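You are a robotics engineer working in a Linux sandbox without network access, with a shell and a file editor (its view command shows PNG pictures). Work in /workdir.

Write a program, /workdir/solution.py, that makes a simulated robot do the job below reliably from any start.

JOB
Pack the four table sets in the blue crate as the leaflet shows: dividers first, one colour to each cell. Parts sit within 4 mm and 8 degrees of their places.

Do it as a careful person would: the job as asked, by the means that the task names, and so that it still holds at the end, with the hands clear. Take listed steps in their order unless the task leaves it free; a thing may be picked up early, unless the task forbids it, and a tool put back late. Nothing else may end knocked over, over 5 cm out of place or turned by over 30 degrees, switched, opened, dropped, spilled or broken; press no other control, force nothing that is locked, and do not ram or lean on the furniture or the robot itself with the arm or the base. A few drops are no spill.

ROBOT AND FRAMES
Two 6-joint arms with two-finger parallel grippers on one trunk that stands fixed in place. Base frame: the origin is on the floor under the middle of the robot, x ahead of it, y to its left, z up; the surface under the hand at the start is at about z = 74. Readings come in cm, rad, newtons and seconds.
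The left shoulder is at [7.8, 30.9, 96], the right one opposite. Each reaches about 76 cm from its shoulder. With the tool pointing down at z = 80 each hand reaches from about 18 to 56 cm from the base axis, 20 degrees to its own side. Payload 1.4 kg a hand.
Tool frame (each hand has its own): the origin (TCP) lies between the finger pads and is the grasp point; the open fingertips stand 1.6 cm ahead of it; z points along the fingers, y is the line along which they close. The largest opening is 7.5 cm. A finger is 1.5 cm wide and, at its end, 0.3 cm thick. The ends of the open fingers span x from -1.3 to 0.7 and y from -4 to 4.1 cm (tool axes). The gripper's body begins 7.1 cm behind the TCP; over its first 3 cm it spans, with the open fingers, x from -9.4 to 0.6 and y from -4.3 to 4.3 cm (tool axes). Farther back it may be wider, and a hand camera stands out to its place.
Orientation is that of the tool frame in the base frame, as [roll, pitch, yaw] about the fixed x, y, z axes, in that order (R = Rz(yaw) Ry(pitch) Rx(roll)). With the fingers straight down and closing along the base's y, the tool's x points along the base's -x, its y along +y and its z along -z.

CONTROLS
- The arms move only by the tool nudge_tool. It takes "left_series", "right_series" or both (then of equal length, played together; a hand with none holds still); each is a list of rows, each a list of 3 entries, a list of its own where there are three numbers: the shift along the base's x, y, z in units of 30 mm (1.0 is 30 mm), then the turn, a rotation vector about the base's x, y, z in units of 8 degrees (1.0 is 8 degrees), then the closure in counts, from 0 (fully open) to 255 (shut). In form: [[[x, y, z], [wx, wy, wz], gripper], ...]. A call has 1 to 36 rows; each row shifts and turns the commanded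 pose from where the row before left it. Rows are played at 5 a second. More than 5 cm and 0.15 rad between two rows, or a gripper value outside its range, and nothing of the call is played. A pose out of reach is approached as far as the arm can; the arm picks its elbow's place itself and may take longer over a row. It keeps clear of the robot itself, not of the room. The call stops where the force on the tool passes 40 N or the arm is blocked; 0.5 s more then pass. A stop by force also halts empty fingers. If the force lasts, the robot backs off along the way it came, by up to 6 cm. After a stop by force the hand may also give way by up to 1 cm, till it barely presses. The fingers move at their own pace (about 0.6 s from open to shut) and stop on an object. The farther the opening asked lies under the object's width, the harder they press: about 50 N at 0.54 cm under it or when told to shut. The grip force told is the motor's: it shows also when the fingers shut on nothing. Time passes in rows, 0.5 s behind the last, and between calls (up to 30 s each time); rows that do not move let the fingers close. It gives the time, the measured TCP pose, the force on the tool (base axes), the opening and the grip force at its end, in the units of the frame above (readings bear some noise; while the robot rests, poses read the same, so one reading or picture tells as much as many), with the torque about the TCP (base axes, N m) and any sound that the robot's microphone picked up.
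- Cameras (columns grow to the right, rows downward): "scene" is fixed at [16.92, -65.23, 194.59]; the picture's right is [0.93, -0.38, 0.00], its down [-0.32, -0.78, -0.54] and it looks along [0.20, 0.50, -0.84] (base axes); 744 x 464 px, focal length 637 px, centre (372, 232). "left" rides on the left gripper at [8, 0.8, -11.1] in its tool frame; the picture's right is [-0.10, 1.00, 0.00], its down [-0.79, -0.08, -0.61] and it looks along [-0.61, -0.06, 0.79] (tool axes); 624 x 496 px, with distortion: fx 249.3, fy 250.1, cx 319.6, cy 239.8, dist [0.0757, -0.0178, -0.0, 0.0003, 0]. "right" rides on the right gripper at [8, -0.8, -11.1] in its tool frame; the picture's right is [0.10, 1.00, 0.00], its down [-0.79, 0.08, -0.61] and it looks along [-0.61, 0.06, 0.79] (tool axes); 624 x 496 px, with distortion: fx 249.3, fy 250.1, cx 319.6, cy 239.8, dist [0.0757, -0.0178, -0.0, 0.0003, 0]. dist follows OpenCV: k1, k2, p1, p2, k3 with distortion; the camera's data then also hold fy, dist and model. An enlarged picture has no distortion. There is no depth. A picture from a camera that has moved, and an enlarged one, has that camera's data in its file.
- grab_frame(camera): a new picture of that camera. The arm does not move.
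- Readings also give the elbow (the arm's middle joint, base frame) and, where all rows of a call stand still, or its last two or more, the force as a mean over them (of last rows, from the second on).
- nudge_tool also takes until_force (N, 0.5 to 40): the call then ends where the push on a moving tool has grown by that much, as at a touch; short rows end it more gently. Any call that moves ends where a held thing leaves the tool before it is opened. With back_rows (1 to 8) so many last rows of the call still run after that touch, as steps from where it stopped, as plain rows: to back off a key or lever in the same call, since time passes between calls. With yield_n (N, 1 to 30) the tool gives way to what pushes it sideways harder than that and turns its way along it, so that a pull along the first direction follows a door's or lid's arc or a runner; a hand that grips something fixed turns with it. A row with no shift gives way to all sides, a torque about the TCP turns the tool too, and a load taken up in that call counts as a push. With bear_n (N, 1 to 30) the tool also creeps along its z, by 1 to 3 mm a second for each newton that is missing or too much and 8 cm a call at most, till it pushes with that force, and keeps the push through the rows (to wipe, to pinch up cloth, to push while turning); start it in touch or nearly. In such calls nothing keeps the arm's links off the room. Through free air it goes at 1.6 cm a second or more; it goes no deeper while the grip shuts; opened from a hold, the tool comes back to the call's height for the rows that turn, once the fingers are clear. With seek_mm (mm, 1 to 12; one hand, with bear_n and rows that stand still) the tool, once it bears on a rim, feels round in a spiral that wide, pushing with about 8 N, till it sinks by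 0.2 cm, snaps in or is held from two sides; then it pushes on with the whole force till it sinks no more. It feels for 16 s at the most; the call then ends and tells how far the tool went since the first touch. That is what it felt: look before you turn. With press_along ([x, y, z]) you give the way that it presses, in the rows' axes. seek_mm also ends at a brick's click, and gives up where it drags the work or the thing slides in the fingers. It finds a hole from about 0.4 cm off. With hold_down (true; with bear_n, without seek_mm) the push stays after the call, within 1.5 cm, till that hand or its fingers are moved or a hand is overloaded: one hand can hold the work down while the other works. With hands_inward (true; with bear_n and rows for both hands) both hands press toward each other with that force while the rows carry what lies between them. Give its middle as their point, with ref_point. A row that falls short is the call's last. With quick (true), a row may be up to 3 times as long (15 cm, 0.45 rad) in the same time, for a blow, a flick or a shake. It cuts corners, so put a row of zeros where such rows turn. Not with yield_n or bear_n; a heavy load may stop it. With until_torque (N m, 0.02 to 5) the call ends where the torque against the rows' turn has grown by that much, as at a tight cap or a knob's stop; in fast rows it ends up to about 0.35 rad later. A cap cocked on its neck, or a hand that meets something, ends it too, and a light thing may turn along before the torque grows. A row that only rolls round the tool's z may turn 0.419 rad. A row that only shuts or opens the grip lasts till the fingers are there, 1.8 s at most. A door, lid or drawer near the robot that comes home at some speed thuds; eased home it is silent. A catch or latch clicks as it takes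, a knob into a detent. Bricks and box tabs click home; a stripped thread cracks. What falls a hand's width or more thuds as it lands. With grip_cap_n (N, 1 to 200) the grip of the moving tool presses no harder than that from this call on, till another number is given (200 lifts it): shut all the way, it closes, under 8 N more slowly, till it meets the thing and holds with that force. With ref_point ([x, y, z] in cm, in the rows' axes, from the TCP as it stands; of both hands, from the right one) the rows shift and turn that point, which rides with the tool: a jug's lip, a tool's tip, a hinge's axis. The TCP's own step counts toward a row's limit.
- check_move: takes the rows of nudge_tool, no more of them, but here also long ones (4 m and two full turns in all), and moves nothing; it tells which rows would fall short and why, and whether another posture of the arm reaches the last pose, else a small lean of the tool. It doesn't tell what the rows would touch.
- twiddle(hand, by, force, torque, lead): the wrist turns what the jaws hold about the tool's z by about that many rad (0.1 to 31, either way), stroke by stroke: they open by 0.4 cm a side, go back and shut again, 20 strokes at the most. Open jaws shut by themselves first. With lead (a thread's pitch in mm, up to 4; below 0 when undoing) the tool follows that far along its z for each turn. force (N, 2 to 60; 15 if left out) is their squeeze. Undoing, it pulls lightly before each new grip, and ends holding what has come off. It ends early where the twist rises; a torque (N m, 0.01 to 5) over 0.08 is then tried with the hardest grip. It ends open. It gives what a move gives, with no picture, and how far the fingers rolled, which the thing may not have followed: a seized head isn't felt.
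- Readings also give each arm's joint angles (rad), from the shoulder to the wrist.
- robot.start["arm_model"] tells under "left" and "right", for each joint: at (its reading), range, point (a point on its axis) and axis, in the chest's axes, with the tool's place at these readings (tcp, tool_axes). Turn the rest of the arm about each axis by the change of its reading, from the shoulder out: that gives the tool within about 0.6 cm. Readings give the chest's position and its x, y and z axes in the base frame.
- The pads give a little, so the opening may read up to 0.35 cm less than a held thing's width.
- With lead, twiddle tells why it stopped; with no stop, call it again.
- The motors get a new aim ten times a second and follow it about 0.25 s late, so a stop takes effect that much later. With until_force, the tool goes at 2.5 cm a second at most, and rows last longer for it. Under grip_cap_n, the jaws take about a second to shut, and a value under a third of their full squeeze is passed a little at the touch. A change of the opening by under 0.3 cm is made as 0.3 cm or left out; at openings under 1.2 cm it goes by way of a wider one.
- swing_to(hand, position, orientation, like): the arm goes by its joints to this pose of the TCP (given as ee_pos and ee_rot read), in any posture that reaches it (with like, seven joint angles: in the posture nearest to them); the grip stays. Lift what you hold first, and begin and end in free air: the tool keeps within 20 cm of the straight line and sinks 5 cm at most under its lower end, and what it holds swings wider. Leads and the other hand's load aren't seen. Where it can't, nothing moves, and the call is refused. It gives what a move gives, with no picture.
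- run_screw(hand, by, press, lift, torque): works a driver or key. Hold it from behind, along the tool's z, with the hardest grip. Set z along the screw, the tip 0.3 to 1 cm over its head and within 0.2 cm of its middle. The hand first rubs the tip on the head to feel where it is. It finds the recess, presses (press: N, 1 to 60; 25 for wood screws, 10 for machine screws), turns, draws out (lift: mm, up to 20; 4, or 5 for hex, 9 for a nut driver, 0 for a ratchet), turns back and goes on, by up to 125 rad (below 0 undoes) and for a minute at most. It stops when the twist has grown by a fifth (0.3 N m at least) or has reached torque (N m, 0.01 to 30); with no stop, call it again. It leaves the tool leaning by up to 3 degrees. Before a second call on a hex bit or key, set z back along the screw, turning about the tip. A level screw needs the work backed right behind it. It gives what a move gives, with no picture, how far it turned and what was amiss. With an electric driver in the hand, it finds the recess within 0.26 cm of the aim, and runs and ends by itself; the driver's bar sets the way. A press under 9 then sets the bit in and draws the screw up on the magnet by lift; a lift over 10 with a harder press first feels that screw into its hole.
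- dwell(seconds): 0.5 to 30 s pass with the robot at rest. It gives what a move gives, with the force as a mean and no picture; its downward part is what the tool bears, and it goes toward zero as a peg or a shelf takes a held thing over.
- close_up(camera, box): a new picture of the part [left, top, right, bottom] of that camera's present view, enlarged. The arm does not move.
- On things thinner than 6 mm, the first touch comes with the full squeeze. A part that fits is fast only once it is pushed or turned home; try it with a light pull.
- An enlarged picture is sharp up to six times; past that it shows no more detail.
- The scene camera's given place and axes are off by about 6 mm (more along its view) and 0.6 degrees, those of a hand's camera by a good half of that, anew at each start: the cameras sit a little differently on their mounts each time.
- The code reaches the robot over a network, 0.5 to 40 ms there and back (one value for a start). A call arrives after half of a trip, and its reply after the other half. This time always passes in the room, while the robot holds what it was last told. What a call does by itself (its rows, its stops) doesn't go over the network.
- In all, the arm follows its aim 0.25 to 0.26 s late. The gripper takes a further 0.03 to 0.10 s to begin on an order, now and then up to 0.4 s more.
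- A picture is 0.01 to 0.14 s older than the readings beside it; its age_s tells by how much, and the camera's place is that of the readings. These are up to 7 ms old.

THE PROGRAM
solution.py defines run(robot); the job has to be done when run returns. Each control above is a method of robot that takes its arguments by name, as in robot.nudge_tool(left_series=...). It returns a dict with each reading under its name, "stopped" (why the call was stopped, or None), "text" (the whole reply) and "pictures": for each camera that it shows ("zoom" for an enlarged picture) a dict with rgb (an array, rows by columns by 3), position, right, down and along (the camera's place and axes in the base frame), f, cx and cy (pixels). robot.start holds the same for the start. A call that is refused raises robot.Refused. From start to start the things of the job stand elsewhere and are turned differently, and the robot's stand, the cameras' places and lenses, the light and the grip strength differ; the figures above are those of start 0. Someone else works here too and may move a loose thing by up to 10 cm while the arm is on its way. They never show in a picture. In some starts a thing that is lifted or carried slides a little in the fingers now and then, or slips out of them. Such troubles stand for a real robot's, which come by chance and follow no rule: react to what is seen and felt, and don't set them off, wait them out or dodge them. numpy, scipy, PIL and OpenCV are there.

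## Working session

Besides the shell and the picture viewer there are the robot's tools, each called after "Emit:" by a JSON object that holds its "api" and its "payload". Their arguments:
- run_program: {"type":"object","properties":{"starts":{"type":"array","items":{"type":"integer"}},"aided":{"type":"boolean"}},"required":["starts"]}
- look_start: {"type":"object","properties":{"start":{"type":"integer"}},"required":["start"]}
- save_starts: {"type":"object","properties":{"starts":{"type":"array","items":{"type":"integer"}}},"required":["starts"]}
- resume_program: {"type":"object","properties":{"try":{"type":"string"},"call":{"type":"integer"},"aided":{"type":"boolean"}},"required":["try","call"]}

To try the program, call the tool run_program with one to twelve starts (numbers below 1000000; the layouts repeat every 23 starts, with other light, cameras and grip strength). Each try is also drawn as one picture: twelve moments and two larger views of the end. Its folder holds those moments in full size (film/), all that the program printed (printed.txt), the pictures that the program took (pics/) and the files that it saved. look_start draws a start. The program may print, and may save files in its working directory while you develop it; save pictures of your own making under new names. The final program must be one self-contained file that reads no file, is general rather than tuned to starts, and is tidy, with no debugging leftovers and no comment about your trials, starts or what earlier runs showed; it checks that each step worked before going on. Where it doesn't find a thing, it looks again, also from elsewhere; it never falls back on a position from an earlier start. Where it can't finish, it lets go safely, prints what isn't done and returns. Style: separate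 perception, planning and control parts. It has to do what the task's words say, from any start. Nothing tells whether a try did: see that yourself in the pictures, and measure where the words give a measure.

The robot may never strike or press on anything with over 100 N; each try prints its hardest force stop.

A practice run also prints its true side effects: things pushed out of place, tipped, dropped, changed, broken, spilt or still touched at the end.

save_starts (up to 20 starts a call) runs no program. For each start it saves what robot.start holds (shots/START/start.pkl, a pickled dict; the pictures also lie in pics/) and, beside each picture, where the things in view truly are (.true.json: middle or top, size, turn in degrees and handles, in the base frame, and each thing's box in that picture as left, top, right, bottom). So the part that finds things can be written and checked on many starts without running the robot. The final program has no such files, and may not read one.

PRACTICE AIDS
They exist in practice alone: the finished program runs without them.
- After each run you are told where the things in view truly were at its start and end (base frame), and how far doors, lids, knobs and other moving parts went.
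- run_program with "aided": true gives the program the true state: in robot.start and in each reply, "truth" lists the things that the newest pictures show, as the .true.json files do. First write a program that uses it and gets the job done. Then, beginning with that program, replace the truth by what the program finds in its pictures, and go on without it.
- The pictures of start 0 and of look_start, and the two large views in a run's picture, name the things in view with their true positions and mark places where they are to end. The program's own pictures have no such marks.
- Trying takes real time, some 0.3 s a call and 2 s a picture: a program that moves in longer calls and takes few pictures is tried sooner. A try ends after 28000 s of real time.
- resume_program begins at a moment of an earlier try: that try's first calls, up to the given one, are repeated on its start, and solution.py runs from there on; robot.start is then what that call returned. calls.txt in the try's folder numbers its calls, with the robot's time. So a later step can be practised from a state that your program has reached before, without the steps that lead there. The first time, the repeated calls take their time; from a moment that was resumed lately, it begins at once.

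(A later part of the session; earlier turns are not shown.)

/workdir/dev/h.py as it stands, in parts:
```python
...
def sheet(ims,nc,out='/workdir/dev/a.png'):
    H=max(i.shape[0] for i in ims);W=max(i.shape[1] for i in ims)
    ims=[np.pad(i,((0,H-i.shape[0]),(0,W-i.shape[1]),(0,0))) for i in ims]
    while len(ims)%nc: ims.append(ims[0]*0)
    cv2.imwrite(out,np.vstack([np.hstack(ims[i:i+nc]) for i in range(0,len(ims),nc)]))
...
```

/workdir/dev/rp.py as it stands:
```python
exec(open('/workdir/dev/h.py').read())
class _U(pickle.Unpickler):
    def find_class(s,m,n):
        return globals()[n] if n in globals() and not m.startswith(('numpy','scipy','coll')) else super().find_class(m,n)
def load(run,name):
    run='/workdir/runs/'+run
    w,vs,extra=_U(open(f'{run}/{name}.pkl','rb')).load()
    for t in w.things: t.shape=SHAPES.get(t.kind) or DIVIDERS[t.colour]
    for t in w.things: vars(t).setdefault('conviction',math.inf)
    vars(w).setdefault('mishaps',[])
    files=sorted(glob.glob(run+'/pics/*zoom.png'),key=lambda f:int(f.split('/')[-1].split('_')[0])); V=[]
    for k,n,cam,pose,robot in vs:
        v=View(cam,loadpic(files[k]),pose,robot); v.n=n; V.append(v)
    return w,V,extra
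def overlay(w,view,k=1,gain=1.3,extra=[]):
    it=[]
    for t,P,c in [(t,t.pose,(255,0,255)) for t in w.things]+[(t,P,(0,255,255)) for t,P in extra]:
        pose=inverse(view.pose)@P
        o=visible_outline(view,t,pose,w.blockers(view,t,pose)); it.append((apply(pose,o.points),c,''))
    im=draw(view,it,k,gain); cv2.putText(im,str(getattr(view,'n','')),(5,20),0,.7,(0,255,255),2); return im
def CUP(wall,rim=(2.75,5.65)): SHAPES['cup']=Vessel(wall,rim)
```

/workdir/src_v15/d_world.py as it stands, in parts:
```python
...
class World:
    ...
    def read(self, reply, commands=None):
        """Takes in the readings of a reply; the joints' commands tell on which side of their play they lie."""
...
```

Emit:
{"api": "run_program", "payload": {"starts": [346,349,351,353,354,356,357,358,360,362,364,365]}}

```text
start 346: the program ran to its end; ended at 1200 s after 727 calls; force stops 0; side effects: none; picture: runs/042_start346/film.png
truly, at the start (base frame, cm): blue crate middle [44.5, 27.0, 76.3], turned -90.0 degrees; yellow divider middle [56.5, -4.0, 76.5], turned -90.0 degrees; red divider middle [59.8, -4.0, 76.5], turned -90.0 degrees; white side dish middle [34.7, 64.2, 75.6], turned -90.0 degrees; white soup bowl middle [34.5, 5.5, 76.7], turned -90.0 degrees; white tasting cup middle [57.5, 68.5, 77.2], turned -90.0 degrees; white soup spoon middle [33.0, -16.8, 80.7], turned -90.0 degrees; green side dish middle [34.7, 50.7, 75.6], turned -90.0 degrees; green soup bowl middle [34.5, -6.3, 76.7], turned -90.0 degrees; green tasting cup middle [57.5, 60.7, 77.2], turned -90.0 degrees; green soup spoon middle [38.6, -16.8, 80.7], turned -90.0 degrees; white side dish middle [47.2, 64.2, 75.6], turned -90.0 degrees; white soup bowl middle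 [46.7, -6.3, 76.7], turned -90.0 degrees; white tasting cup middle [57.5, 45.1, 77.2], turned -90.0 degrees; white soup spoon middle [44.2, -16.8, 80.7], turned -90.0 degrees; green side dish middle [47.2, 50.7, 75.6], turned -90.0 degrees
truly, at the end (base frame, cm): blue crate middle [44.3, 26.8, 76.3], turned -91.0 degrees; yellow divider middle [44.3, 26.8, 76.5], turned -91.0 degrees; red divider middle [44.3, 26.8, 76.5], turned -1.0 degrees; white side dish middle [50.8, 20.3, 75.6], turned -90.0 degrees; white soup bowl middle [37.9, 33.4, 77.2], turned -98.0 degrees; white tasting cup middle [37.9, 33.6, 78.5], turned 23.0 degrees; white soup spoon middle [33.1, 38.3, 80.7], turned 44.0 degrees; green side dish middle [37.7, 20.5, 75.6], turned -78.0 degrees; green soup bowl middle [51.1, 33.3, 77.2], turned -65.0 degrees; green tasting cup middle [37.9, 20.5, 78.5], turned -91.0 degrees; green soup spoon middle [55.9, 38.1, 80.7], turned -46.0 degrees; white side dish middle [37.9, 33.4, 75.6], turned -91.0 degrees; white soup bowl middle [50.8, 20.4, 77.2], turned -64.0 degrees; white tasting cup middle [50.8, 20.2, 78.5], turned -91.0 degrees; white soup spoon middle [55.5, 15.3, 80.7], turned -136.0 degrees; green side dish middle [51.0, 33.3, 75.6], turned -82.0 degrees
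Setback: the white dish is not where it was.
Setback: stopped in row 7 (left hand): the held thing left the tool; the commanded pose is now the measured one.
All parts are packed.
real 2284 s cpu 97

start 349: the program ran to its end; ended at 1258 s after 762 calls; force stops 0; side effects: none; picture: runs/042_start349/film.png
truly, at the start (base frame, cm): blue crate middle [48.9, 22.2, 76.3], turned -90.0 degrees; yellow divider middle [62.0, -9.2, 76.5], turned -89.0 degrees; red divider middle [65.3, -9.1, 76.5], turned -89.0 degrees; white side dish middle [39.7, 59.2, 75.6], turned -90.0 degrees; white soup bowl middle [39.8, -0.2, 76.7], turned -89.0 degrees; white tasting cup middle [62.5, 63.5, 77.2], turned -90.0 degrees; white soup spoon middle [38.8, -22.5, 80.7], turned -89.0 degrees; green side dish middle [39.7, 45.7, 75.6], turned -90.0 degrees; green soup bowl middle [40.1, -12.0, 76.7], turned -89.0 degrees; green tasting cup middle [62.5, 55.7, 77.2], turned -90.0 degrees; green soup spoon middle [44.4, -22.4, 80.7], turned -89.0 degrees; white side dish middle [52.2, 59.2, 75.6], turned -90.0 degrees; white soup bowl middle [52.3, -11.7, 76.7], turned -89.0 degrees; white tasting cup middle [62.5, 40.1, 77.2], turned -90.0 degrees; white soup spoon middle [50.0, -22.2, 80.7], turned -89.0 degrees; green side dish middle [52.2, 45.7, 75.6], turned -90.0 degrees
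truly, at the end (base frame, cm): blue crate middle [48.9, 22.3, 76.3], turned -90.0 degrees; yellow divider middle [48.9, 22.3, 76.5], turned -90.0 degrees; red divider middle [48.9, 22.2, 76.5], turned 0.0 degrees; white side dish middle [55.4, 15.7, 75.6], turned -90.0 degrees; white soup bowl middle [42.4, 28.8, 77.2], turned -92.0 degrees; white tasting cup middle [42.2, 28.8, 78.5], turned 180.0 degrees; white soup spoon middle [37.6, 33.6, 80.7], turned 46.0 degrees; green side dish middle [55.3, 28.7, 75.6], turned -167.0 degrees; green soup bowl middle [42.3, 15.8, 77.2], turned -90.0 degrees; green tasting cup middle [42.3, 15.7, 78.5], turned -74.0 degrees; green soup spoon middle [60.2, 33.6, 80.7], turned -44.0 degrees; white side dish middle [42.5, 28.7, 75.6], turned -59.0 degrees; white soup bowl middle [55.3, 15.8, 77.2], turned 18.0 degrees; white tasting cup middle [55.3, 15.8, 78.5], turned -75.0 degrees; white soup spoon middle [60.3, 10.9, 80.7], turned -135.0 degrees; green side dish middle [42.4, 15.8, 75.6], turned -89.0 degrees
Setback: the green dish is not where it was.
All parts are packed.
real 2279 s cpu 89

start 351: the program ran to its end; ended at 1076 s after 674 calls; force stops 0; side effects: none; picture: runs/042_start351/film.png
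truly, at the start (base frame, cm): blue crate middle [44.5, 7.0, 76.3], turned -90.0 degrees; yellow divider middle [56.3, -23.8, 76.5], turned -90.0 degrees; red divider middle [59.6, -23.8, 76.5], turned -90.0 degrees; white side dish middle [34.7, 44.2, 75.6], turned -90.0 degrees; white soup bowl middle [34.3, -14.4, 76.7], turned -90.0 degrees; white tasting cup middle [57.5, 48.5, 77.2], turned -90.0 degrees; white soup spoon middle [32.9, -36.8, 80.7], turned -90.0 degrees; green side dish middle [34.7, 30.7, 75.6], turned -90.0 degrees; green soup bowl middle [34.3, -26.2, 76.7], turned -90.0 degrees; green tasting cup middle [57.5, 40.7, 77.2], turned -90.0 degrees; green soup spoon middle [38.5, -36.7, 80.7], turned -90.0 degrees; white side dish middle [47.2, 44.2, 75.6], turned -90.0 degrees; white soup bowl middle [46.5, -26.2, 76.7], turned -90.0 degrees; white tasting cup middle [57.5, 25.1, 77.2], turned -90.0 degrees; white soup spoon middle [44.1, -36.7, 80.7], turned -90.0 degrees; green side dish middle [47.2, 30.7, 75.6], turned -90.0 degrees
truly, at the end (base frame, cm): blue crate middle [44.5, 7.0, 76.3], turned -90.0 degrees; yellow divider middle [44.5, 7.0, 76.5], turned -90.0 degrees; red divider middle [44.5, 7.0, 76.5], turned -180.0 degrees; white side dish middle [38.0, 13.6, 75.6], turned -149.0 degrees; white soup bowl middle [37.9, 13.6, 77.2], turned 25.0 degrees; white tasting cup middle [37.9, 13.6, 78.5], turned -165.0 degrees; white soup spoon middle [55.8, -4.3, 80.7], turned -136.0 degrees; green side dish middle [37.9, 0.5, 75.6], turned -44.0 degrees; green soup bowl middle [37.8, 0.6, 77.2], turned -31.0 degrees; green tasting cup middle [50.9, 13.5, 78.5], turned -105.0 degrees; green soup spoon middle [33.1, -4.4, 80.7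], turned 134.0 degrees; white side dish middle [50.9, 0.5, 75.6], turned -76.0 degrees; white soup bowl middle [50.9, 0.5, 77.2], turned -2.0 degrees; white tasting cup middle [51.0, 0.4, 78.5], turned -119.0 degrees; white soup spoon middle [33.1, 18.3, 80.7], turned 45.0 degrees; green side dish middle [51.0, 13.3, 75.6], turned -104.0 degrees
Setback: the white bowl is not where it was.
All parts are packed.
real 2012 s cpu 81

start 353: the program ran to its end; ended at 1082 s after 670 calls; force stops 0; side effects: none; picture: runs/042_start353/film.png
truly, at the start (base frame, cm): blue crate middle [40.9, 12.0, 76.3], turned -89.0 degrees; yellow divider middle [55.9, -20.6, 76.5], turned -93.0 degrees; red divider middle [59.2, -20.8, 76.5], turned -93.0 degrees; white side dish middle [34.7, 49.2, 75.6], turned -90.0 degrees; white soup bowl middle [34.4, -10.0, 76.7], turned -93.0 degrees; white tasting cup middle [57.5, 53.5, 77.2], turned -90.0 degrees; white soup spoon middle [31.8, -32.2, 80.7], turned -93.0 degrees; green side dish middle [34.7, 35.7, 75.6], turned -90.0 degrees; green soup bowl middle [33.8, -21.8, 76.7], turned -93.0 degrees; green tasting cup middle [57.5, 45.7, 77.2], turned -90.0 degrees; green soup spoon middle [37.4, -32.5, 80.7], turned -93.0 degrees; white side dish middle [47.2, 49.2, 75.6], turned -90.0 degrees; white soup bowl middle [46.0, -22.4, 76.7], turned -93.0 degrees; white tasting cup middle [57.5, 30.1, 77.2], turned -90.0 degrees; white soup spoon middle [43.0, -32.8, 80.7], turned -93.0 degrees; green side dish middle [47.2, 35.7, 75.6], turned -90.0 degrees
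truly, at the end (base frame, cm): blue crate middle [41.0, 11.8, 76.3], turned -89.0 degrees; yellow divider middle [40.9, 11.9, 76.5], turned -89.0 degrees; red divider middle [41.0, 11.9, 76.5], turned -179.0 degrees; white side dish middle [47.5, 5.4, 75.6], turned -88.0 degrees; white soup bowl middle [34.5, 18.3, 77.2], turned -95.0 degrees; white tasting cup middle [47.5, 5.4, 78.5], turned -149.0 degrees; white soup spoon middle [29.5, 23.0, 80.7], turned 48.0 degrees; green side dish middle [34.5, 5.4, 75.6], turned -149.0 degrees; green soup bowl middle [47.3, 18.2, 77.2], turned -29.0 degrees; green tasting cup middle [34.5, 5.3, 78.5], turned -179.0 degrees; green soup spoon middle [52.2, 23.3, 80.7], turned -44.0 degrees; white side dish middle [34.4, 18.2, 75.6], turned -168.0 degrees; white soup bowl middle [47.6, 5.5, 77.2], turned -5.0 degrees; white tasting cup middle [34.4, 18.2, 78.5], turned -44.0 degrees; white soup spoon middle [52.4, 0.7, 80.7], turned -135.0 degrees; green side dish middle [47.3, 18.4, 75.6], turned -107.0 degrees
Setback: the green dish is not where it was.
All parts are packed.
real 2050 s cpu 79

start 354: the program ran to its end; ended at 1255 s after 774 calls; force stops 0; side effects: none; picture: runs/042_start354/film.png
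truly, at the start (base frame, cm): blue crate middle [43.6, 11.9, 76.3], turned -90.0 degrees; yellow divider middle [54.7, -19.4, 76.5], turned -90.0 degrees; red divider middle [58.0, -19.4, 76.5], turned -90.0 degrees; white side dish middle [34.7, 49.2, 75.6], turned -90.0 degrees; white soup bowl middle [32.6, -10.0, 76.7], turned -90.0 degrees; white tasting cup middle [57.5, 53.5, 77.2], turned -90.0 degrees; white soup spoon middle [31.3, -32.3, 80.7], turned -90.0 degrees; green side dish middle [32.5, 32.9, 75.6], turned -6.0 degrees; green soup bowl middle [32.7, -21.8, 76.7], turned -90.0 degrees; green tasting cup middle [57.5, 45.7, 77.2], turned -90.0 degrees; green soup spoon middle [36.9, -32.3, 80.7], turned -90.0 degrees; white side dish middle [47.2, 49.2, 75.6], turned -90.0 degrees; white soup bowl middle [44.9, -21.8, 76.7], turned -90.0 degrees; white tasting cup middle [57.5, 30.1, 77.2], turned -90.0 degrees; white soup spoon middle [42.5, -32.3, 80.7], turned -90.0 degrees; green side dish middle [47.2, 35.7, 75.6], turned -90.0 degrees
truly, at the end (base frame, cm): blue crate middle [43.6, 11.9, 76.3], turned -90.0 degrees; yellow divider middle [43.6, 11.8, 76.5], turned -90.0 degrees; red divider middle [43.5, 11.9, 76.5], turned -180.0 degrees; white side dish middle [50.0, 5.4, 75.6], turned -77.0 degrees; white soup bowl middle [50.2, 5.4, 77.2], turned -129.0 degrees; white tasting cup middle [37.0, 18.3, 78.5], turned -91.0 degrees; white soup spoon middle [54.9, 0.6, 80.7], turned -136.0 degrees; green side dish middle [37.2, 5.2, 75.6], turned -56.0 degrees; green soup bowl middle [37.1, 5.3, 77.2], turned -5.0 degrees; green tasting cup middle [50.0, 18.5, 78.5], turned -180.0 degrees; green soup spoon middle [54.8, 23.2, 80.7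], turned -44.0 degrees; white side dish middle [36.9, 18.3, 75.6], turned -168.0 degrees; white soup bowl middle [37.1, 18.4, 77.2], turned 55.0 degrees; white tasting cup middle [50.1, 5.3, 78.5], turned -90.0 degrees; white soup spoon middle [32.3, 23.1, 80.7], turned 46.0 degrees; green side dish middle [50.0, 18.4, 75.6], turned -74.0 degrees
Setback: no white dish is within reach.
All parts are packed.
real 2242 s cpu 84

start 356: the program ran to its end; ended at 1216 s after 734 calls; force stops 0; side effects: none; picture: runs/042_start356/film.png
truly, at the start (base frame, cm): blue crate middle [49.5, 27.0, 76.3], turned -90.0 degrees; yellow divider middle [61.2, -4.4, 76.5], turned -90.0 degrees; red divider middle [64.5, -4.4, 76.5], turned -90.0 degrees; white side dish middle [39.7, 64.2, 75.6], turned -90.0 degrees; white soup bowl middle [39.2, 5.3, 76.7], turned -90.0 degrees; white tasting cup middle [62.5, 68.5, 77.2], turned -90.0 degrees; white soup spoon middle [37.6, -17.0, 80.7], turned -90.0 degrees; green side dish middle [39.7, 50.7, 75.6], turned -90.0 degrees; green soup bowl middle [39.1, -6.5, 76.7], turned -90.0 degrees; green tasting cup middle [62.5, 60.7, 77.2], turned -90.0 degrees; green soup spoon middle [43.2, -17.0, 80.7], turned -90.0 degrees; white side dish middle [52.2, 64.2, 75.6], turned -90.0 degrees; white soup bowl middle [51.3, -6.6, 76.7], turned -90.0 degrees; white tasting cup middle [62.5, 45.1, 77.2], turned -90.0 degrees; white soup spoon middle [48.8, -17.1, 80.7], turned -90.0 degrees; green side dish middle [52.2, 50.7, 75.6], turned -90.0 degrees
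truly, at the end (base frame, cm): blue crate middle [49.5, 27.0, 76.3], turned -90.0 degrees; yellow divider middle [49.5, 27.0, 76.5], turned -90.0 degrees; red divider middle [49.5, 27.0, 76.5], turned 0.0 degrees; white side dish middle [43.1, 33.6, 75.6], turned -90.0 degrees; white soup bowl middle [55.9, 20.4, 77.2], turned -12.0 degrees; white tasting cup middle [43.3, 33.6, 78.5], turned -74.0 degrees; white soup spoon middle [38.2, 38.3, 80.7], turned 47.0 degrees; green side dish middle [43.1, 20.5, 75.6], turned -78.0 degrees; green soup bowl middle [56.0, 33.5, 77.2], turned -63.0 degrees; green tasting cup middle [43.2, 20.7, 78.5], turned -150.0 degrees; green soup spoon middle [60.8, 38.3, 80.7], turned -44.0 degrees; white side dish middle [56.0, 20.5, 75.6], turned -90.0 degrees; white soup bowl middle [43.1, 33.6, 77.2], turned -107.0 degrees; white tasting cup middle [55.9, 20.4, 78.5], turned 18.0 degrees; white soup spoon middle [60.8, 15.7, 80.7], turned -133.0 degrees; green side dish middle [56.0, 33.4, 75.6], turned -89.0 degrees
All parts are packed.
real 2212 s cpu 84

start 357: the program ran to its end; ended at 1026 s after 628 calls; force stops 0; side effects: none; picture: runs/042_start357/film.png
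truly, at the start (base frame, cm): blue crate middle [44.5, 17.0, 76.3], turned -90.0 degrees; yellow divider middle [57.1, -14.8, 76.5], turned -92.0 degrees; red divider middle [60.4, -14.9, 76.5], turned -92.0 degrees; white side dish middle [33.3, 54.0, 75.6], turned -89.0 degrees; white soup bowl middle [35.4, -4.4, 76.7], turned -92.0 degrees; white tasting cup middle [56.1, 58.6, 77.2], turned -89.0 degrees; white soup spoon middle [33.1, -26.7, 80.7], turned -92.0 degrees; green side dish middle [31.6, 40.1, 75.6], turned -35.0 degrees; green soup bowl middle [35.0, -16.2, 76.7], turned -92.0 degrees; green tasting cup middle [56.2, 50.8, 77.2], turned -89.0 degrees; green soup spoon middle [38.7, -26.9, 80.7], turned -92.0 degrees; white side dish middle [45.8, 54.1, 75.6], turned -89.0 degrees; white soup bowl middle [47.2, -16.7, 76.7], turned -92.0 degrees; white tasting cup middle [56.4, 35.2, 77.2], turned -89.0 degrees; white soup spoon middle [44.3, -27.1, 80.7], turned -92.0 degrees; green side dish middle [46.0, 40.6, 75.6], turned -89.0 degrees
truly, at the end (base frame, cm): blue crate middle [44.5, 17.0, 76.3], turned -90.0 degrees; yellow divider middle [44.5, 17.0, 76.5], turned -90.0 degrees; red divider middle [44.5, 17.0, 76.5], turned 0.0 degrees; white side dish middle [37.9, 23.6, 75.6], turned 177.0 degrees; white soup bowl middle [38.0, 23.6, 77.2], turned -6.0 degrees; white tasting cup middle [50.8, 10.4, 78.5], turned -89.0 degrees; white soup spoon middle [33.1, 28.4, 80.7], turned 45.0 degrees; green side dish middle [37.9, 10.4, 75.6], turned 1.0 degrees; green soup bowl middle [51.0, 23.3, 77.2], turned -28.0 degrees; green tasting cup middle [50.9, 23.4, 78.5], turned 166.0 degrees; green soup spoon middle [55.8, 28.3, 80.7],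 turned -44.0 degrees; white side dish middle [50.9, 10.5, 75.6], turned -89.0 degrees; white soup bowl middle [50.9, 10.4, 77.2], turned -62.0 degrees; white tasting cup middle [38.0, 23.4, 78.5], turned -179.0 degrees; white soup spoon middle [55.8, 5.6, 80.7], turned -135.0 degrees; green side dish middle [50.9, 23.2, 75.6], turned -16.0 degrees
Setback: the yellow divider stands otherwise than it seemed.
Setback: stopped in row 7 (left hand): the held thing left the tool; the commanded pose is now the measured one.
All parts are packed.
real 2009 s cpu 84

start 358: the program ran to its end; ended at 1161 s after 721 calls; force stops 0; side effects: none; picture: runs/042_start358/film.png
truly, at the start (base frame, cm): blue crate middle [44.5, 22.0, 76.3], turned -90.0 degrees; yellow divider middle [56.2, -8.9, 76.5], turned -88.0 degrees; red divider middle [59.5, -8.8, 76.5], turned -88.0 degrees; white side dish middle [34.7, 59.2, 75.6], turned -90.0 degrees; white soup bowl middle [33.9, -0.1, 76.7], turned -88.0 degrees; white tasting cup middle [57.5, 63.5, 77.2], turned -90.0 degrees; white soup spoon middle [33.1, -22.4, 80.7], turned -88.0 degrees; green side dish middle [34.7, 45.7, 75.6], turned -90.0 degrees; green soup bowl middle [34.2, -11.9, 76.7], turned -88.0 degrees; green tasting cup middle [57.5, 55.7, 77.2], turned -90.0 degrees; green soup spoon middle [38.7, -22.3, 80.7], turned -88.0 degrees; white side dish middle [47.2, 59.2, 75.6], turned -90.0 degrees; white soup bowl middle [46.4, -11.5, 76.7], turned -88.0 degrees; white tasting cup middle [57.5, 40.1, 77.2], turned -90.0 degrees; white soup spoon middle [44.3, -22.1, 80.7], turned -88.0 degrees; green side dish middle [47.2, 45.7, 75.6], turned -90.0 degrees
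truly, at the end (base frame, cm): blue crate middle [44.5, 22.0, 76.3], turned -90.0 degrees; yellow divider middle [44.5, 22.0, 76.5], turned -90.0 degrees; red divider middle [44.5, 22.0, 76.5], turned 0.0 degrees; white side dish middle [51.0, 15.5, 75.6], turned -90.0 degrees; white soup bowl middle [38.2, 28.5, 77.2], turned -92.0 degrees; white tasting cup middle [51.1, 15.6, 78.5], turned 15.0 degrees; white soup spoon middle [33.2, 33.3, 80.7], turned 43.0 degrees; green side dish middle [38.0, 15.3, 75.6], turned -170.0 degrees; green soup bowl middle [51.0, 28.6, 77.2], turned -61.0 degrees; green tasting cup middle [50.9, 28.8, 78.5], turned -30.0 degrees; green soup spoon middle [33.2, 10.7, 80.7], turned 135.0 degrees; white side dish middle [38.3, 28.3, 75.6], turned -65.0 degrees; white soup bowl middle [51.1, 15.6, 77.2], turned -106.0 degrees; white tasting cup middle [38.0, 28.5, 78.5], turned -120.0 degrees; white soup spoon middle [55.9, 10.7, 80.7], turned -135.0 degrees; green side dish middle [51.0, 28.6, 75.6], turned -77.0 degrees
All parts are packed.
real 2181 s cpu 93

start 360: the program ran to its end; ended at 1133 s after 690 calls; force stops 0; side effects: none; picture: runs/042_start360/film.png
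truly, at the start (base frame, cm): blue crate middle [42.9, 21.7, 76.3], turned -92.0 degrees; yellow divider middle [57.0, -9.6, 76.5], turned -89.0 degrees; red divider middle [60.3, -9.6, 76.5], turned -89.0 degrees; white side dish middle [34.7, 59.2, 75.6], turned -90.0 degrees; white soup bowl middle [34.9, -0.6, 76.7], turned -89.0 degrees; white tasting cup middle [57.5, 63.5, 77.2], turned -90.0 degrees; white soup spoon middle [33.8, -22.9, 80.7], turned -89.0 degrees; green side dish middle [33.3, 43.7, 75.6], turned -90.0 degrees; green soup bowl middle [35.1, -12.4, 76.7], turned -89.0 degrees; green tasting cup middle [57.5, 55.7, 77.2], turned -90.0 degrees; green soup spoon middle [39.4, -22.8, 80.7], turned -89.0 degrees; white side dish middle [47.2, 59.2, 75.6], turned -90.0 degrees; white soup bowl middle [47.3, -12.1, 76.7], turned -89.0 degrees; white tasting cup middle [57.5, 40.1, 77.2], turned -90.0 degrees; white soup spoon middle [45.0, -22.7, 80.7], turned -89.0 degrees; green side dish middle [47.2, 45.7, 75.6], turned -90.0 degrees
truly, at the end (base frame, cm): blue crate middle [42.9, 21.7, 76.3], turned -92.0 degrees; yellow divider middle [42.9, 21.7, 76.5], turned -92.0 degrees; red divider middle [42.8, 21.7, 76.5], turned -2.0 degrees; white side dish middle [49.1, 14.9, 75.6], turned -91.0 degrees; white soup bowl middle [49.1, 15.0, 77.2], turned 4.0 degrees; white tasting cup middle [49.0, 14.8, 78.5], turned -78.0 degrees; white soup spoon middle [53.7, 10.0, 80.7], turned -138.0 degrees; green side dish middle [36.1, 15.4, 75.6], turned -62.0 degrees; green soup bowl middle [36.0, 15.3, 77.2], turned -96.0 degrees; green tasting cup middle [49.5, 27.8, 78.5], turned -32.0 degrees; green soup spoon middle [54.6, 32.6, 80.7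], turned -45.0 degrees; white side dish middle [36.8, 28.4, 75.6], turned -73.0 degrees; white soup bowl middle [36.8, 28.4, 77.2], turned -29.0 degrees; white tasting cup middle [36.7, 28.4, 78.5], turned -91.0 degrees; white soup spoon middle [32.1, 33.4, 80.7], turned 42.0 degrees; green side dish middle [49.6, 27.9, 75.6], turned -79.0 degrees
All parts are packed.
real 2110 s cpu 94

start 362: the program ran to its end; ended at 1078 s after 670 calls; force stops 0; side effects: none; picture: runs/042_start362/film.png
truly, at the start (base frame, cm): blue crate middle [49.2, 16.9, 76.3], turned -90.0 degrees; yellow divider middle [56.6, -14.6, 76.5], turned -90.0 degrees; red divider middle [59.9, -14.6, 76.5], turned -90.0 degrees; white side dish middle [34.7, 54.2, 75.6], turned -90.0 degrees; white soup bowl middle [34.6, -5.1, 76.7], turned -90.0 degrees; white tasting cup middle [57.5, 58.5, 77.2], turned -90.0 degrees; white soup spoon middle [33.1, -27.4, 80.7], turned -90.0 degrees; green side dish middle [34.7, 40.7, 75.6], turned -90.0 degrees; green soup bowl middle [34.6, -16.9, 76.7], turned -90.0 degrees; green tasting cup middle [57.5, 50.7, 77.2], turned -90.0 degrees; green soup spoon middle [38.7, -27.4, 80.7], turned -90.0 degrees; white side dish middle [47.2, 54.2, 75.6], turned -90.0 degrees; white soup bowl middle [46.8, -16.9, 76.7], turned -90.0 degrees; white tasting cup middle [57.5, 35.1, 77.2], turned -90.0 degrees; white soup spoon middle [44.3, -27.4, 80.7], turned -90.0 degrees; green side dish middle [47.2, 40.7, 75.6], turned -90.0 degrees
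truly, at the end (base frame, cm): blue crate middle [49.2, 16.9, 76.3], turned -89.0 degrees; yellow divider middle [49.2, 16.9, 76.5], turned -89.0 degrees; red divider middle [49.1, 16.8, 76.5], turned 1.0 degrees; white side dish middle [42.6, 23.3, 75.6], turned -179.0 degrees; white soup bowl middle [42.7, 23.5, 77.2], turned -92.0 degrees; white tasting cup middle [55.5, 10.6, 78.5], turned -133.0 degrees; white soup spoon middle [37.7, 28.1, 80.7], turned 45.0 degrees; green side dish middle [42.7, 10.4, 75.6], turned -47.0 degrees; green soup bowl middle [55.6, 23.6, 77.2], turned -63.0 degrees; green tasting cup middle [42.8, 10.4, 78.5], turned 151.0 degrees; green soup spoon middle [60.5, 28.3, 80.7], turned -44.0 degrees; white side dish middle [55.6, 10.5, 75.6], turned -89.0 degrees; white soup bowl middle [55.6, 10.4, 77.2], turned -47.0 degrees; white tasting cup middle [42.6, 23.3, 78.5], turned -180.0 degrees; white soup spoon middle [60.5, 5.6, 80.7], turned -136.0 degrees; green side dish middle [55.5, 23.5, 75.6], turned -79.0 degrees
Setback: the white dish is not where it was.
All parts are packed.
real 2099 s cpu 80

start 364: the program ran to its end; ended at 1185 s after 667 calls; force stops 0; side effects: none; picture: runs/042_start364/film.png
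truly, at the start (base frame, cm): blue crate middle [44.5, 17.0, 76.3], turned -90.0 degrees; yellow divider middle [56.7, -14.3, 76.5], turned -91.0 degrees; red divider middle [60.0, -14.4, 76.5], turned -91.0 degrees; white side dish middle [34.7, 54.2, 75.6], turned -90.0 degrees; white soup bowl middle [34.9, -4.5, 76.7], turned -91.0 degrees; white tasting cup middle [57.5, 58.5, 77.2], turned -90.0 degrees; white soup spoon middle [33.1, -26.8, 80.7], turned -91.0 degrees; green side dish middle [34.7, 40.7, 75.6], turned -90.0 degrees; green soup bowl middle [34.7, -16.3, 76.7], turned -91.0 degrees; green tasting cup middle [57.5, 50.7, 77.2], turned -90.0 degrees; green soup spoon middle [38.7, -26.9, 80.7], turned -91.0 degrees; white side dish middle [47.2, 54.2, 75.6], turned -90.0 degrees; white soup bowl middle [46.9, -16.5, 76.7], turned -91.0 degrees; white tasting cup middle [57.5, 35.1, 77.2], turned -90.0 degrees; white soup spoon middle [44.3, -26.9, 80.7], turned -91.0 degrees; green side dish middle [47.2, 40.7, 75.6], turned -90.0 degrees
truly, at the end (base frame, cm): blue crate middle [44.5, 17.0, 76.3], turned -90.0 degrees; yellow divider middle [44.5, 17.0, 76.5], turned -90.0 degrees; red divider middle [44.5, 17.0, 76.5], turned 0.0 degrees; white side dish middle [34.7, 54.2, 75.6], turned -90.0 degrees; white soup bowl middle [34.8, -4.6, 76.7], turned -92.0 degrees; white tasting cup middle [57.5, 58.5, 77.2], turned -90.0 degrees; white soup spoon middle [32.7, -26.9, 80.7], turned -92.0 degrees; green side dish middle [51.1, 23.4, 75.6], turned -59.0 degrees; green soup bowl middle [34.5, -16.4, 76.7], turned -92.0 degrees; green tasting cup middle [57.5, 50.7, 77.2], turned -90.0 degrees; green soup spoon middle [38.3, -27.0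, 80.7], turned -92.0 degrees; white side dish middle [47.2, 54.2, 75.6], turned -90.0 degrees; white soup bowl middle [46.7, -16.8, 76.7], turned -92.0 degrees; white tasting cup middle [57.5, 35.1, 77.2], turned -90.0 degrees; white soup spoon middle [43.9, -27.2, 80.7], turned -92.0 degrees; green side dish middle [38.1, 10.6, 75.6], turned -167.0 degrees
Setback: no white dish is within reach.
Setback: no white dish is within reach.
Setback: no white dish is within reach.
Setback: no white dish is within reach.
Setback: no white dish is within reach.
Setback: no white dish is within reach.
Setback: no white dish is within reach.
Setback: no white dish is within reach.
Not packed: white dish, white dish, green bowl, white bowl, white bowl, green bowl, green cup, white cup, white cup, green cup, green spoon, white spoon, white spoon, green spoon.
real 1869 s cpu 107

start 365: the program ran to its end; ended at 1283 s after 786 calls; force stops 0; side effects: none; picture: runs/042_start365/film.png
truly, at the start (base frame, cm): blue crate middle [49.5, 22.0, 76.3], turned -90.0 degrees; yellow divider middle [61.5, -9.0, 76.5], turned -90.0 degrees; red divider middle [64.8, -9.0, 76.5], turned -90.0 degrees; white side dish middle [39.7, 59.2, 75.6], turned -90.0 degrees; white soup bowl middle [39.5, 0.5, 76.7], turned -90.0 degrees; white tasting cup middle [62.5, 63.5, 77.2], turned -90.0 degrees; white soup spoon middle [38.0, -21.8, 80.7], turned -90.0 degrees; green side dish middle [38.7, 42.3, 75.6], turned 96.0 degrees; green soup bowl middle [39.5, -11.3, 76.7], turned -90.0 degrees; green tasting cup middle [62.5, 55.7, 77.2], turned -90.0 degrees; green soup spoon middle [43.6, -21.8, 80.7], turned -90.0 degrees; white side dish middle [52.2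, 59.2, 75.6], turned -90.0 degrees; white soup bowl middle [51.7, -11.3, 76.7], turned -90.0 degrees; white tasting cup middle [62.5, 40.1, 77.2], turned -90.0 degrees; green side dish middle [52.2, 45.7, 75.6], turned -90.0 degrees; green soup bowl middle [51.7, 0.5, 76.7], turned -90.0 degrees
truly, at the end (base frame, cm): blue crate middle [49.5, 22.0, 76.3], turned -90.0 degrees; yellow divider middle [49.5, 22.0, 76.5], turned -90.0 degrees; red divider middle [49.5, 22.0, 76.5], turned 0.0 degrees; white side dish middle [56.0, 15.6, 75.6], turned -108.0 degrees; white soup bowl middle [56.0, 15.6, 77.2], turned -26.0 degrees; white tasting cup middle [43.0, 28.6, 78.5], turned 149.0 degrees; white soup spoon middle [38.1, 33.3, 80.7], turned 46.0 degrees; green side dish middle [56.0, 28.4, 75.6], turned 121.0 degrees; green soup bowl middle [55.9, 28.5, 77.2], turned -56.0 degrees; green tasting cup middle [55.7, 28.5, 78.5], turned -152.0 degrees; green soup spoon middle [38.1, 10.7, 80.7], turned 132.0 degrees; white side dish middle [43.0, 28.6, 75.6], turned -59.0 degrees; white soup bowl middle [43.0, 28.7, 77.2], turned -138.0 degrees; white tasting cup middle [55.9, 15.6, 78.5], turned -105.0 degrees; white soup spoon middle [60.8, 10.7, 80.7], turned -135.0 degrees; green side dish middle [43.0, 15.6, 75.6], turned -90.0 degrees
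All parts are packed.
real 2361 s cpu 97
```

```bash
cd /workdir; grep -h "FOUND\|SETBACK" runs/042_start364/log.txt | cut -c1-260 | head -14;  grep -h "FOUND\|SETBACK" runs/042_start354/log.txt | cut -c1-160 | head -24; grep -l "MISSING {(" runs/0[34]*/log.txt | while read f; do echo $f $(grep -m1 FOUND $f | grep -o "MISSING {(.*"); done | grep MISSING; ls runs/042_start364/d*.pkl | head -3; cat > /tmp/t.py <<'E'
exec(open('/workdir/dev/rp.py').read())
run='042_start364'
w,V,a=load(run,sorted(glob.glob(f'/workdir/runs/{run}/d*.pkl'))[0][-8:-4])
w2,V2,a=load(run,sorted(glob.glob(f'/workdir/runs/{run}/d*.pkl'))[1][-8:-4])
sheet([cv2.resize(v.rgb[:,:,::-1].astype(np.uint8),(624,496)) for v in V[:5]+V2[:1]],3)
E
python3 /tmp/t.py
```

```text
  44   74.1 FOUND 10 ydiv0 [ 56.9 -14.5  74.4] wbow1 [ 47.  -16.6  74.4] gbow2 [ 34.7 -16.3  74.4] wspo3 [ 43.8 -27.   74.4] gspo4 [ 49.5 -27.1  74.4] gbow5 [47.2 -4.7 74.4] wspo6 [ 32.6 -26.9  74.4] gspo7 [ 38.2 -27.   74.4] rdiv8 [ 60.  -14.5  74.4] MISSING 
  52   99.2 FOUND 11 wbow9 [34.9 -4.4 74.4] MISSING {('dish', 'green'): 2, ('dish', 'white'): 2, ('cup', 'green'): 2, ('cup', 'white'): 2}
  59  113.3 FOUND 14 wcup10 [57.4 35.1 74.4] gdis11 [47.4 40.5 74.4] gdis12 [34.9 40.5 74.4] MISSING {('dish', 'white'): 2, ('cup', 'green'): 2, ('cup', 'white'): 1}
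  67  133.4 FOUND 14 MISSING {('dish', 'white'): 2, ('cup', 'green'): 2, ('cup', 'white'): 1}
  74  150.7 FOUND 14 MISSING {('dish', 'white'): 2, ('cup', 'green'): 2, ('cup', 'white'): 1}
 221  357.1 FOUND 14 MISSING {('dish', 'white'): 2, ('cup', 'green'): 2, ('cup', 'white'): 1}
 228  369.1 FOUND 14 MISSING {('dish', 'white'): 2, ('cup', 'green'): 2, ('cup', 'white'): 1}
 236  386.4 FOUND 14 MISSING {('dish', 'white'): 2, ('cup', 'green'): 2, ('cup', 'white'): 1}
 245  408.3 FOUND 14 MISSING {('dish', 'white'): 2, ('cup', 'green'): 2, ('cup', 'white'): 1}
 283  480.7 FOUND 14 MISSING {('dish', 'white'): 2, ('cup', 'green'): 2, ('cup', 'white'): 1}
 290  493.2 FOUND 14 MISSING {('dish', 'white'): 2, ('cup', 'green'): 2, ('cup', 'white'): 1}
 297  504.6 FOUND 14 MISSING {('dish', 'white'): 2, ('cup', 'green'): 2, ('cup', 'white'): 1}
 305  520.4 FOUND 14 MISSING {('dish', 'white'): 2, ('cup', 'green'): 2, ('cup', 'white'): 1}
 313  536.5 FOUND 14 MISSING {('dish', 'white'): 2, ('cup', 'green'): 2, ('cup', 'white'): 1}
  43   81.8 FOUND 19 wcup0 [57.5 30.  74.4] gdis1 [47.2 35.5 74.4] gbow2 [ 32.7 -22.   74.4] wbow3 [ 32.8 -10.3  74.4] wdis4 [34.5 49.1 74.4] wbow5 [ 45.1 -21.9
 716 1165.2 SETBACK no white dish is within reach
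runs/030_start218/log.txt MISSING {('divider', 'red'): 1, ('dish', 'white'): 2, ('cup', 'white'): 1}
runs/030_start220/log.txt MISSING {('divider', 'red'): 1}
runs/030_start225/log.txt MISSING {('divider', 'red'): 1}
runs/033_start232/log.txt MISSING {('divider', 'red'): 1, ('spoon', 'green'): 1}
runs/033_start234/log.txt MISSING {('divider', 'red'): 1}
runs/033_start240/log.txt MISSING {('divider', 'red'): 1}
runs/033_start241/log.txt MISSING {('dish', 'green'): 1, ('dish', 'white'): 1, ('cup', 'green'): 1, ('cup', 'white'): 1}
runs/033_start244/log.txt MISSING {('divider', 'red'): 1, ('bowl', 'green'): 1, ('bowl', 'white'): 2, ('spoon', 'green'): 2, ('spoon', 'white'): 1}
runs/033_start250/log.txt MISSING {('divider', 'red'): 1}
runs/034_start253/log.txt MISSING {('divider', 'red'): 1}
runs/034_start258/log.txt MISSING {('spoon', 'green'): 1}
runs/035_start276/log.txt MISSING {('spoon', 'green'): 1}
runs/036_start283/log.txt MISSING {('cup', 'green'): 1}
runs/036_start298/log.txt MISSING {('spoon', 'green'): 1}
runs/037_start300/log.txt MISSING {('bowl', 'white'): 1}
runs/037_start301/log.txt MISSING {('spoon', 'white'): 1}
runs/037_start303/log.txt MISSING {('spoon', 'green'): 1}
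runs/038_start305/log.txt MISSING {('cup', 'white'): 1, ('spoon', 'green'): 1}
runs/038_start310/log.txt MISSING {('divider', 'red'): 1}
runs/038_start316/log.txt MISSING {('spoon', 'green'): 1, ('spoon', 'white'): 2}
runs/038_start319/log.txt MISSING {('cup', 'white'): 1}
runs/042_start362/log.txt MISSING {('spoon', 'green'): 1}
runs/042_start364/log.txt MISSING {('dish', 'green'): 2, ('dish', 'white'): 2, ('bowl', 'white'): 1, ('cup', 'green'): 2, ('cup', 'white'): 2}
runs/042_start364/d044.pkl
runs/042_start364/d052.pkl
runs/042_start364/d059.pkl
```

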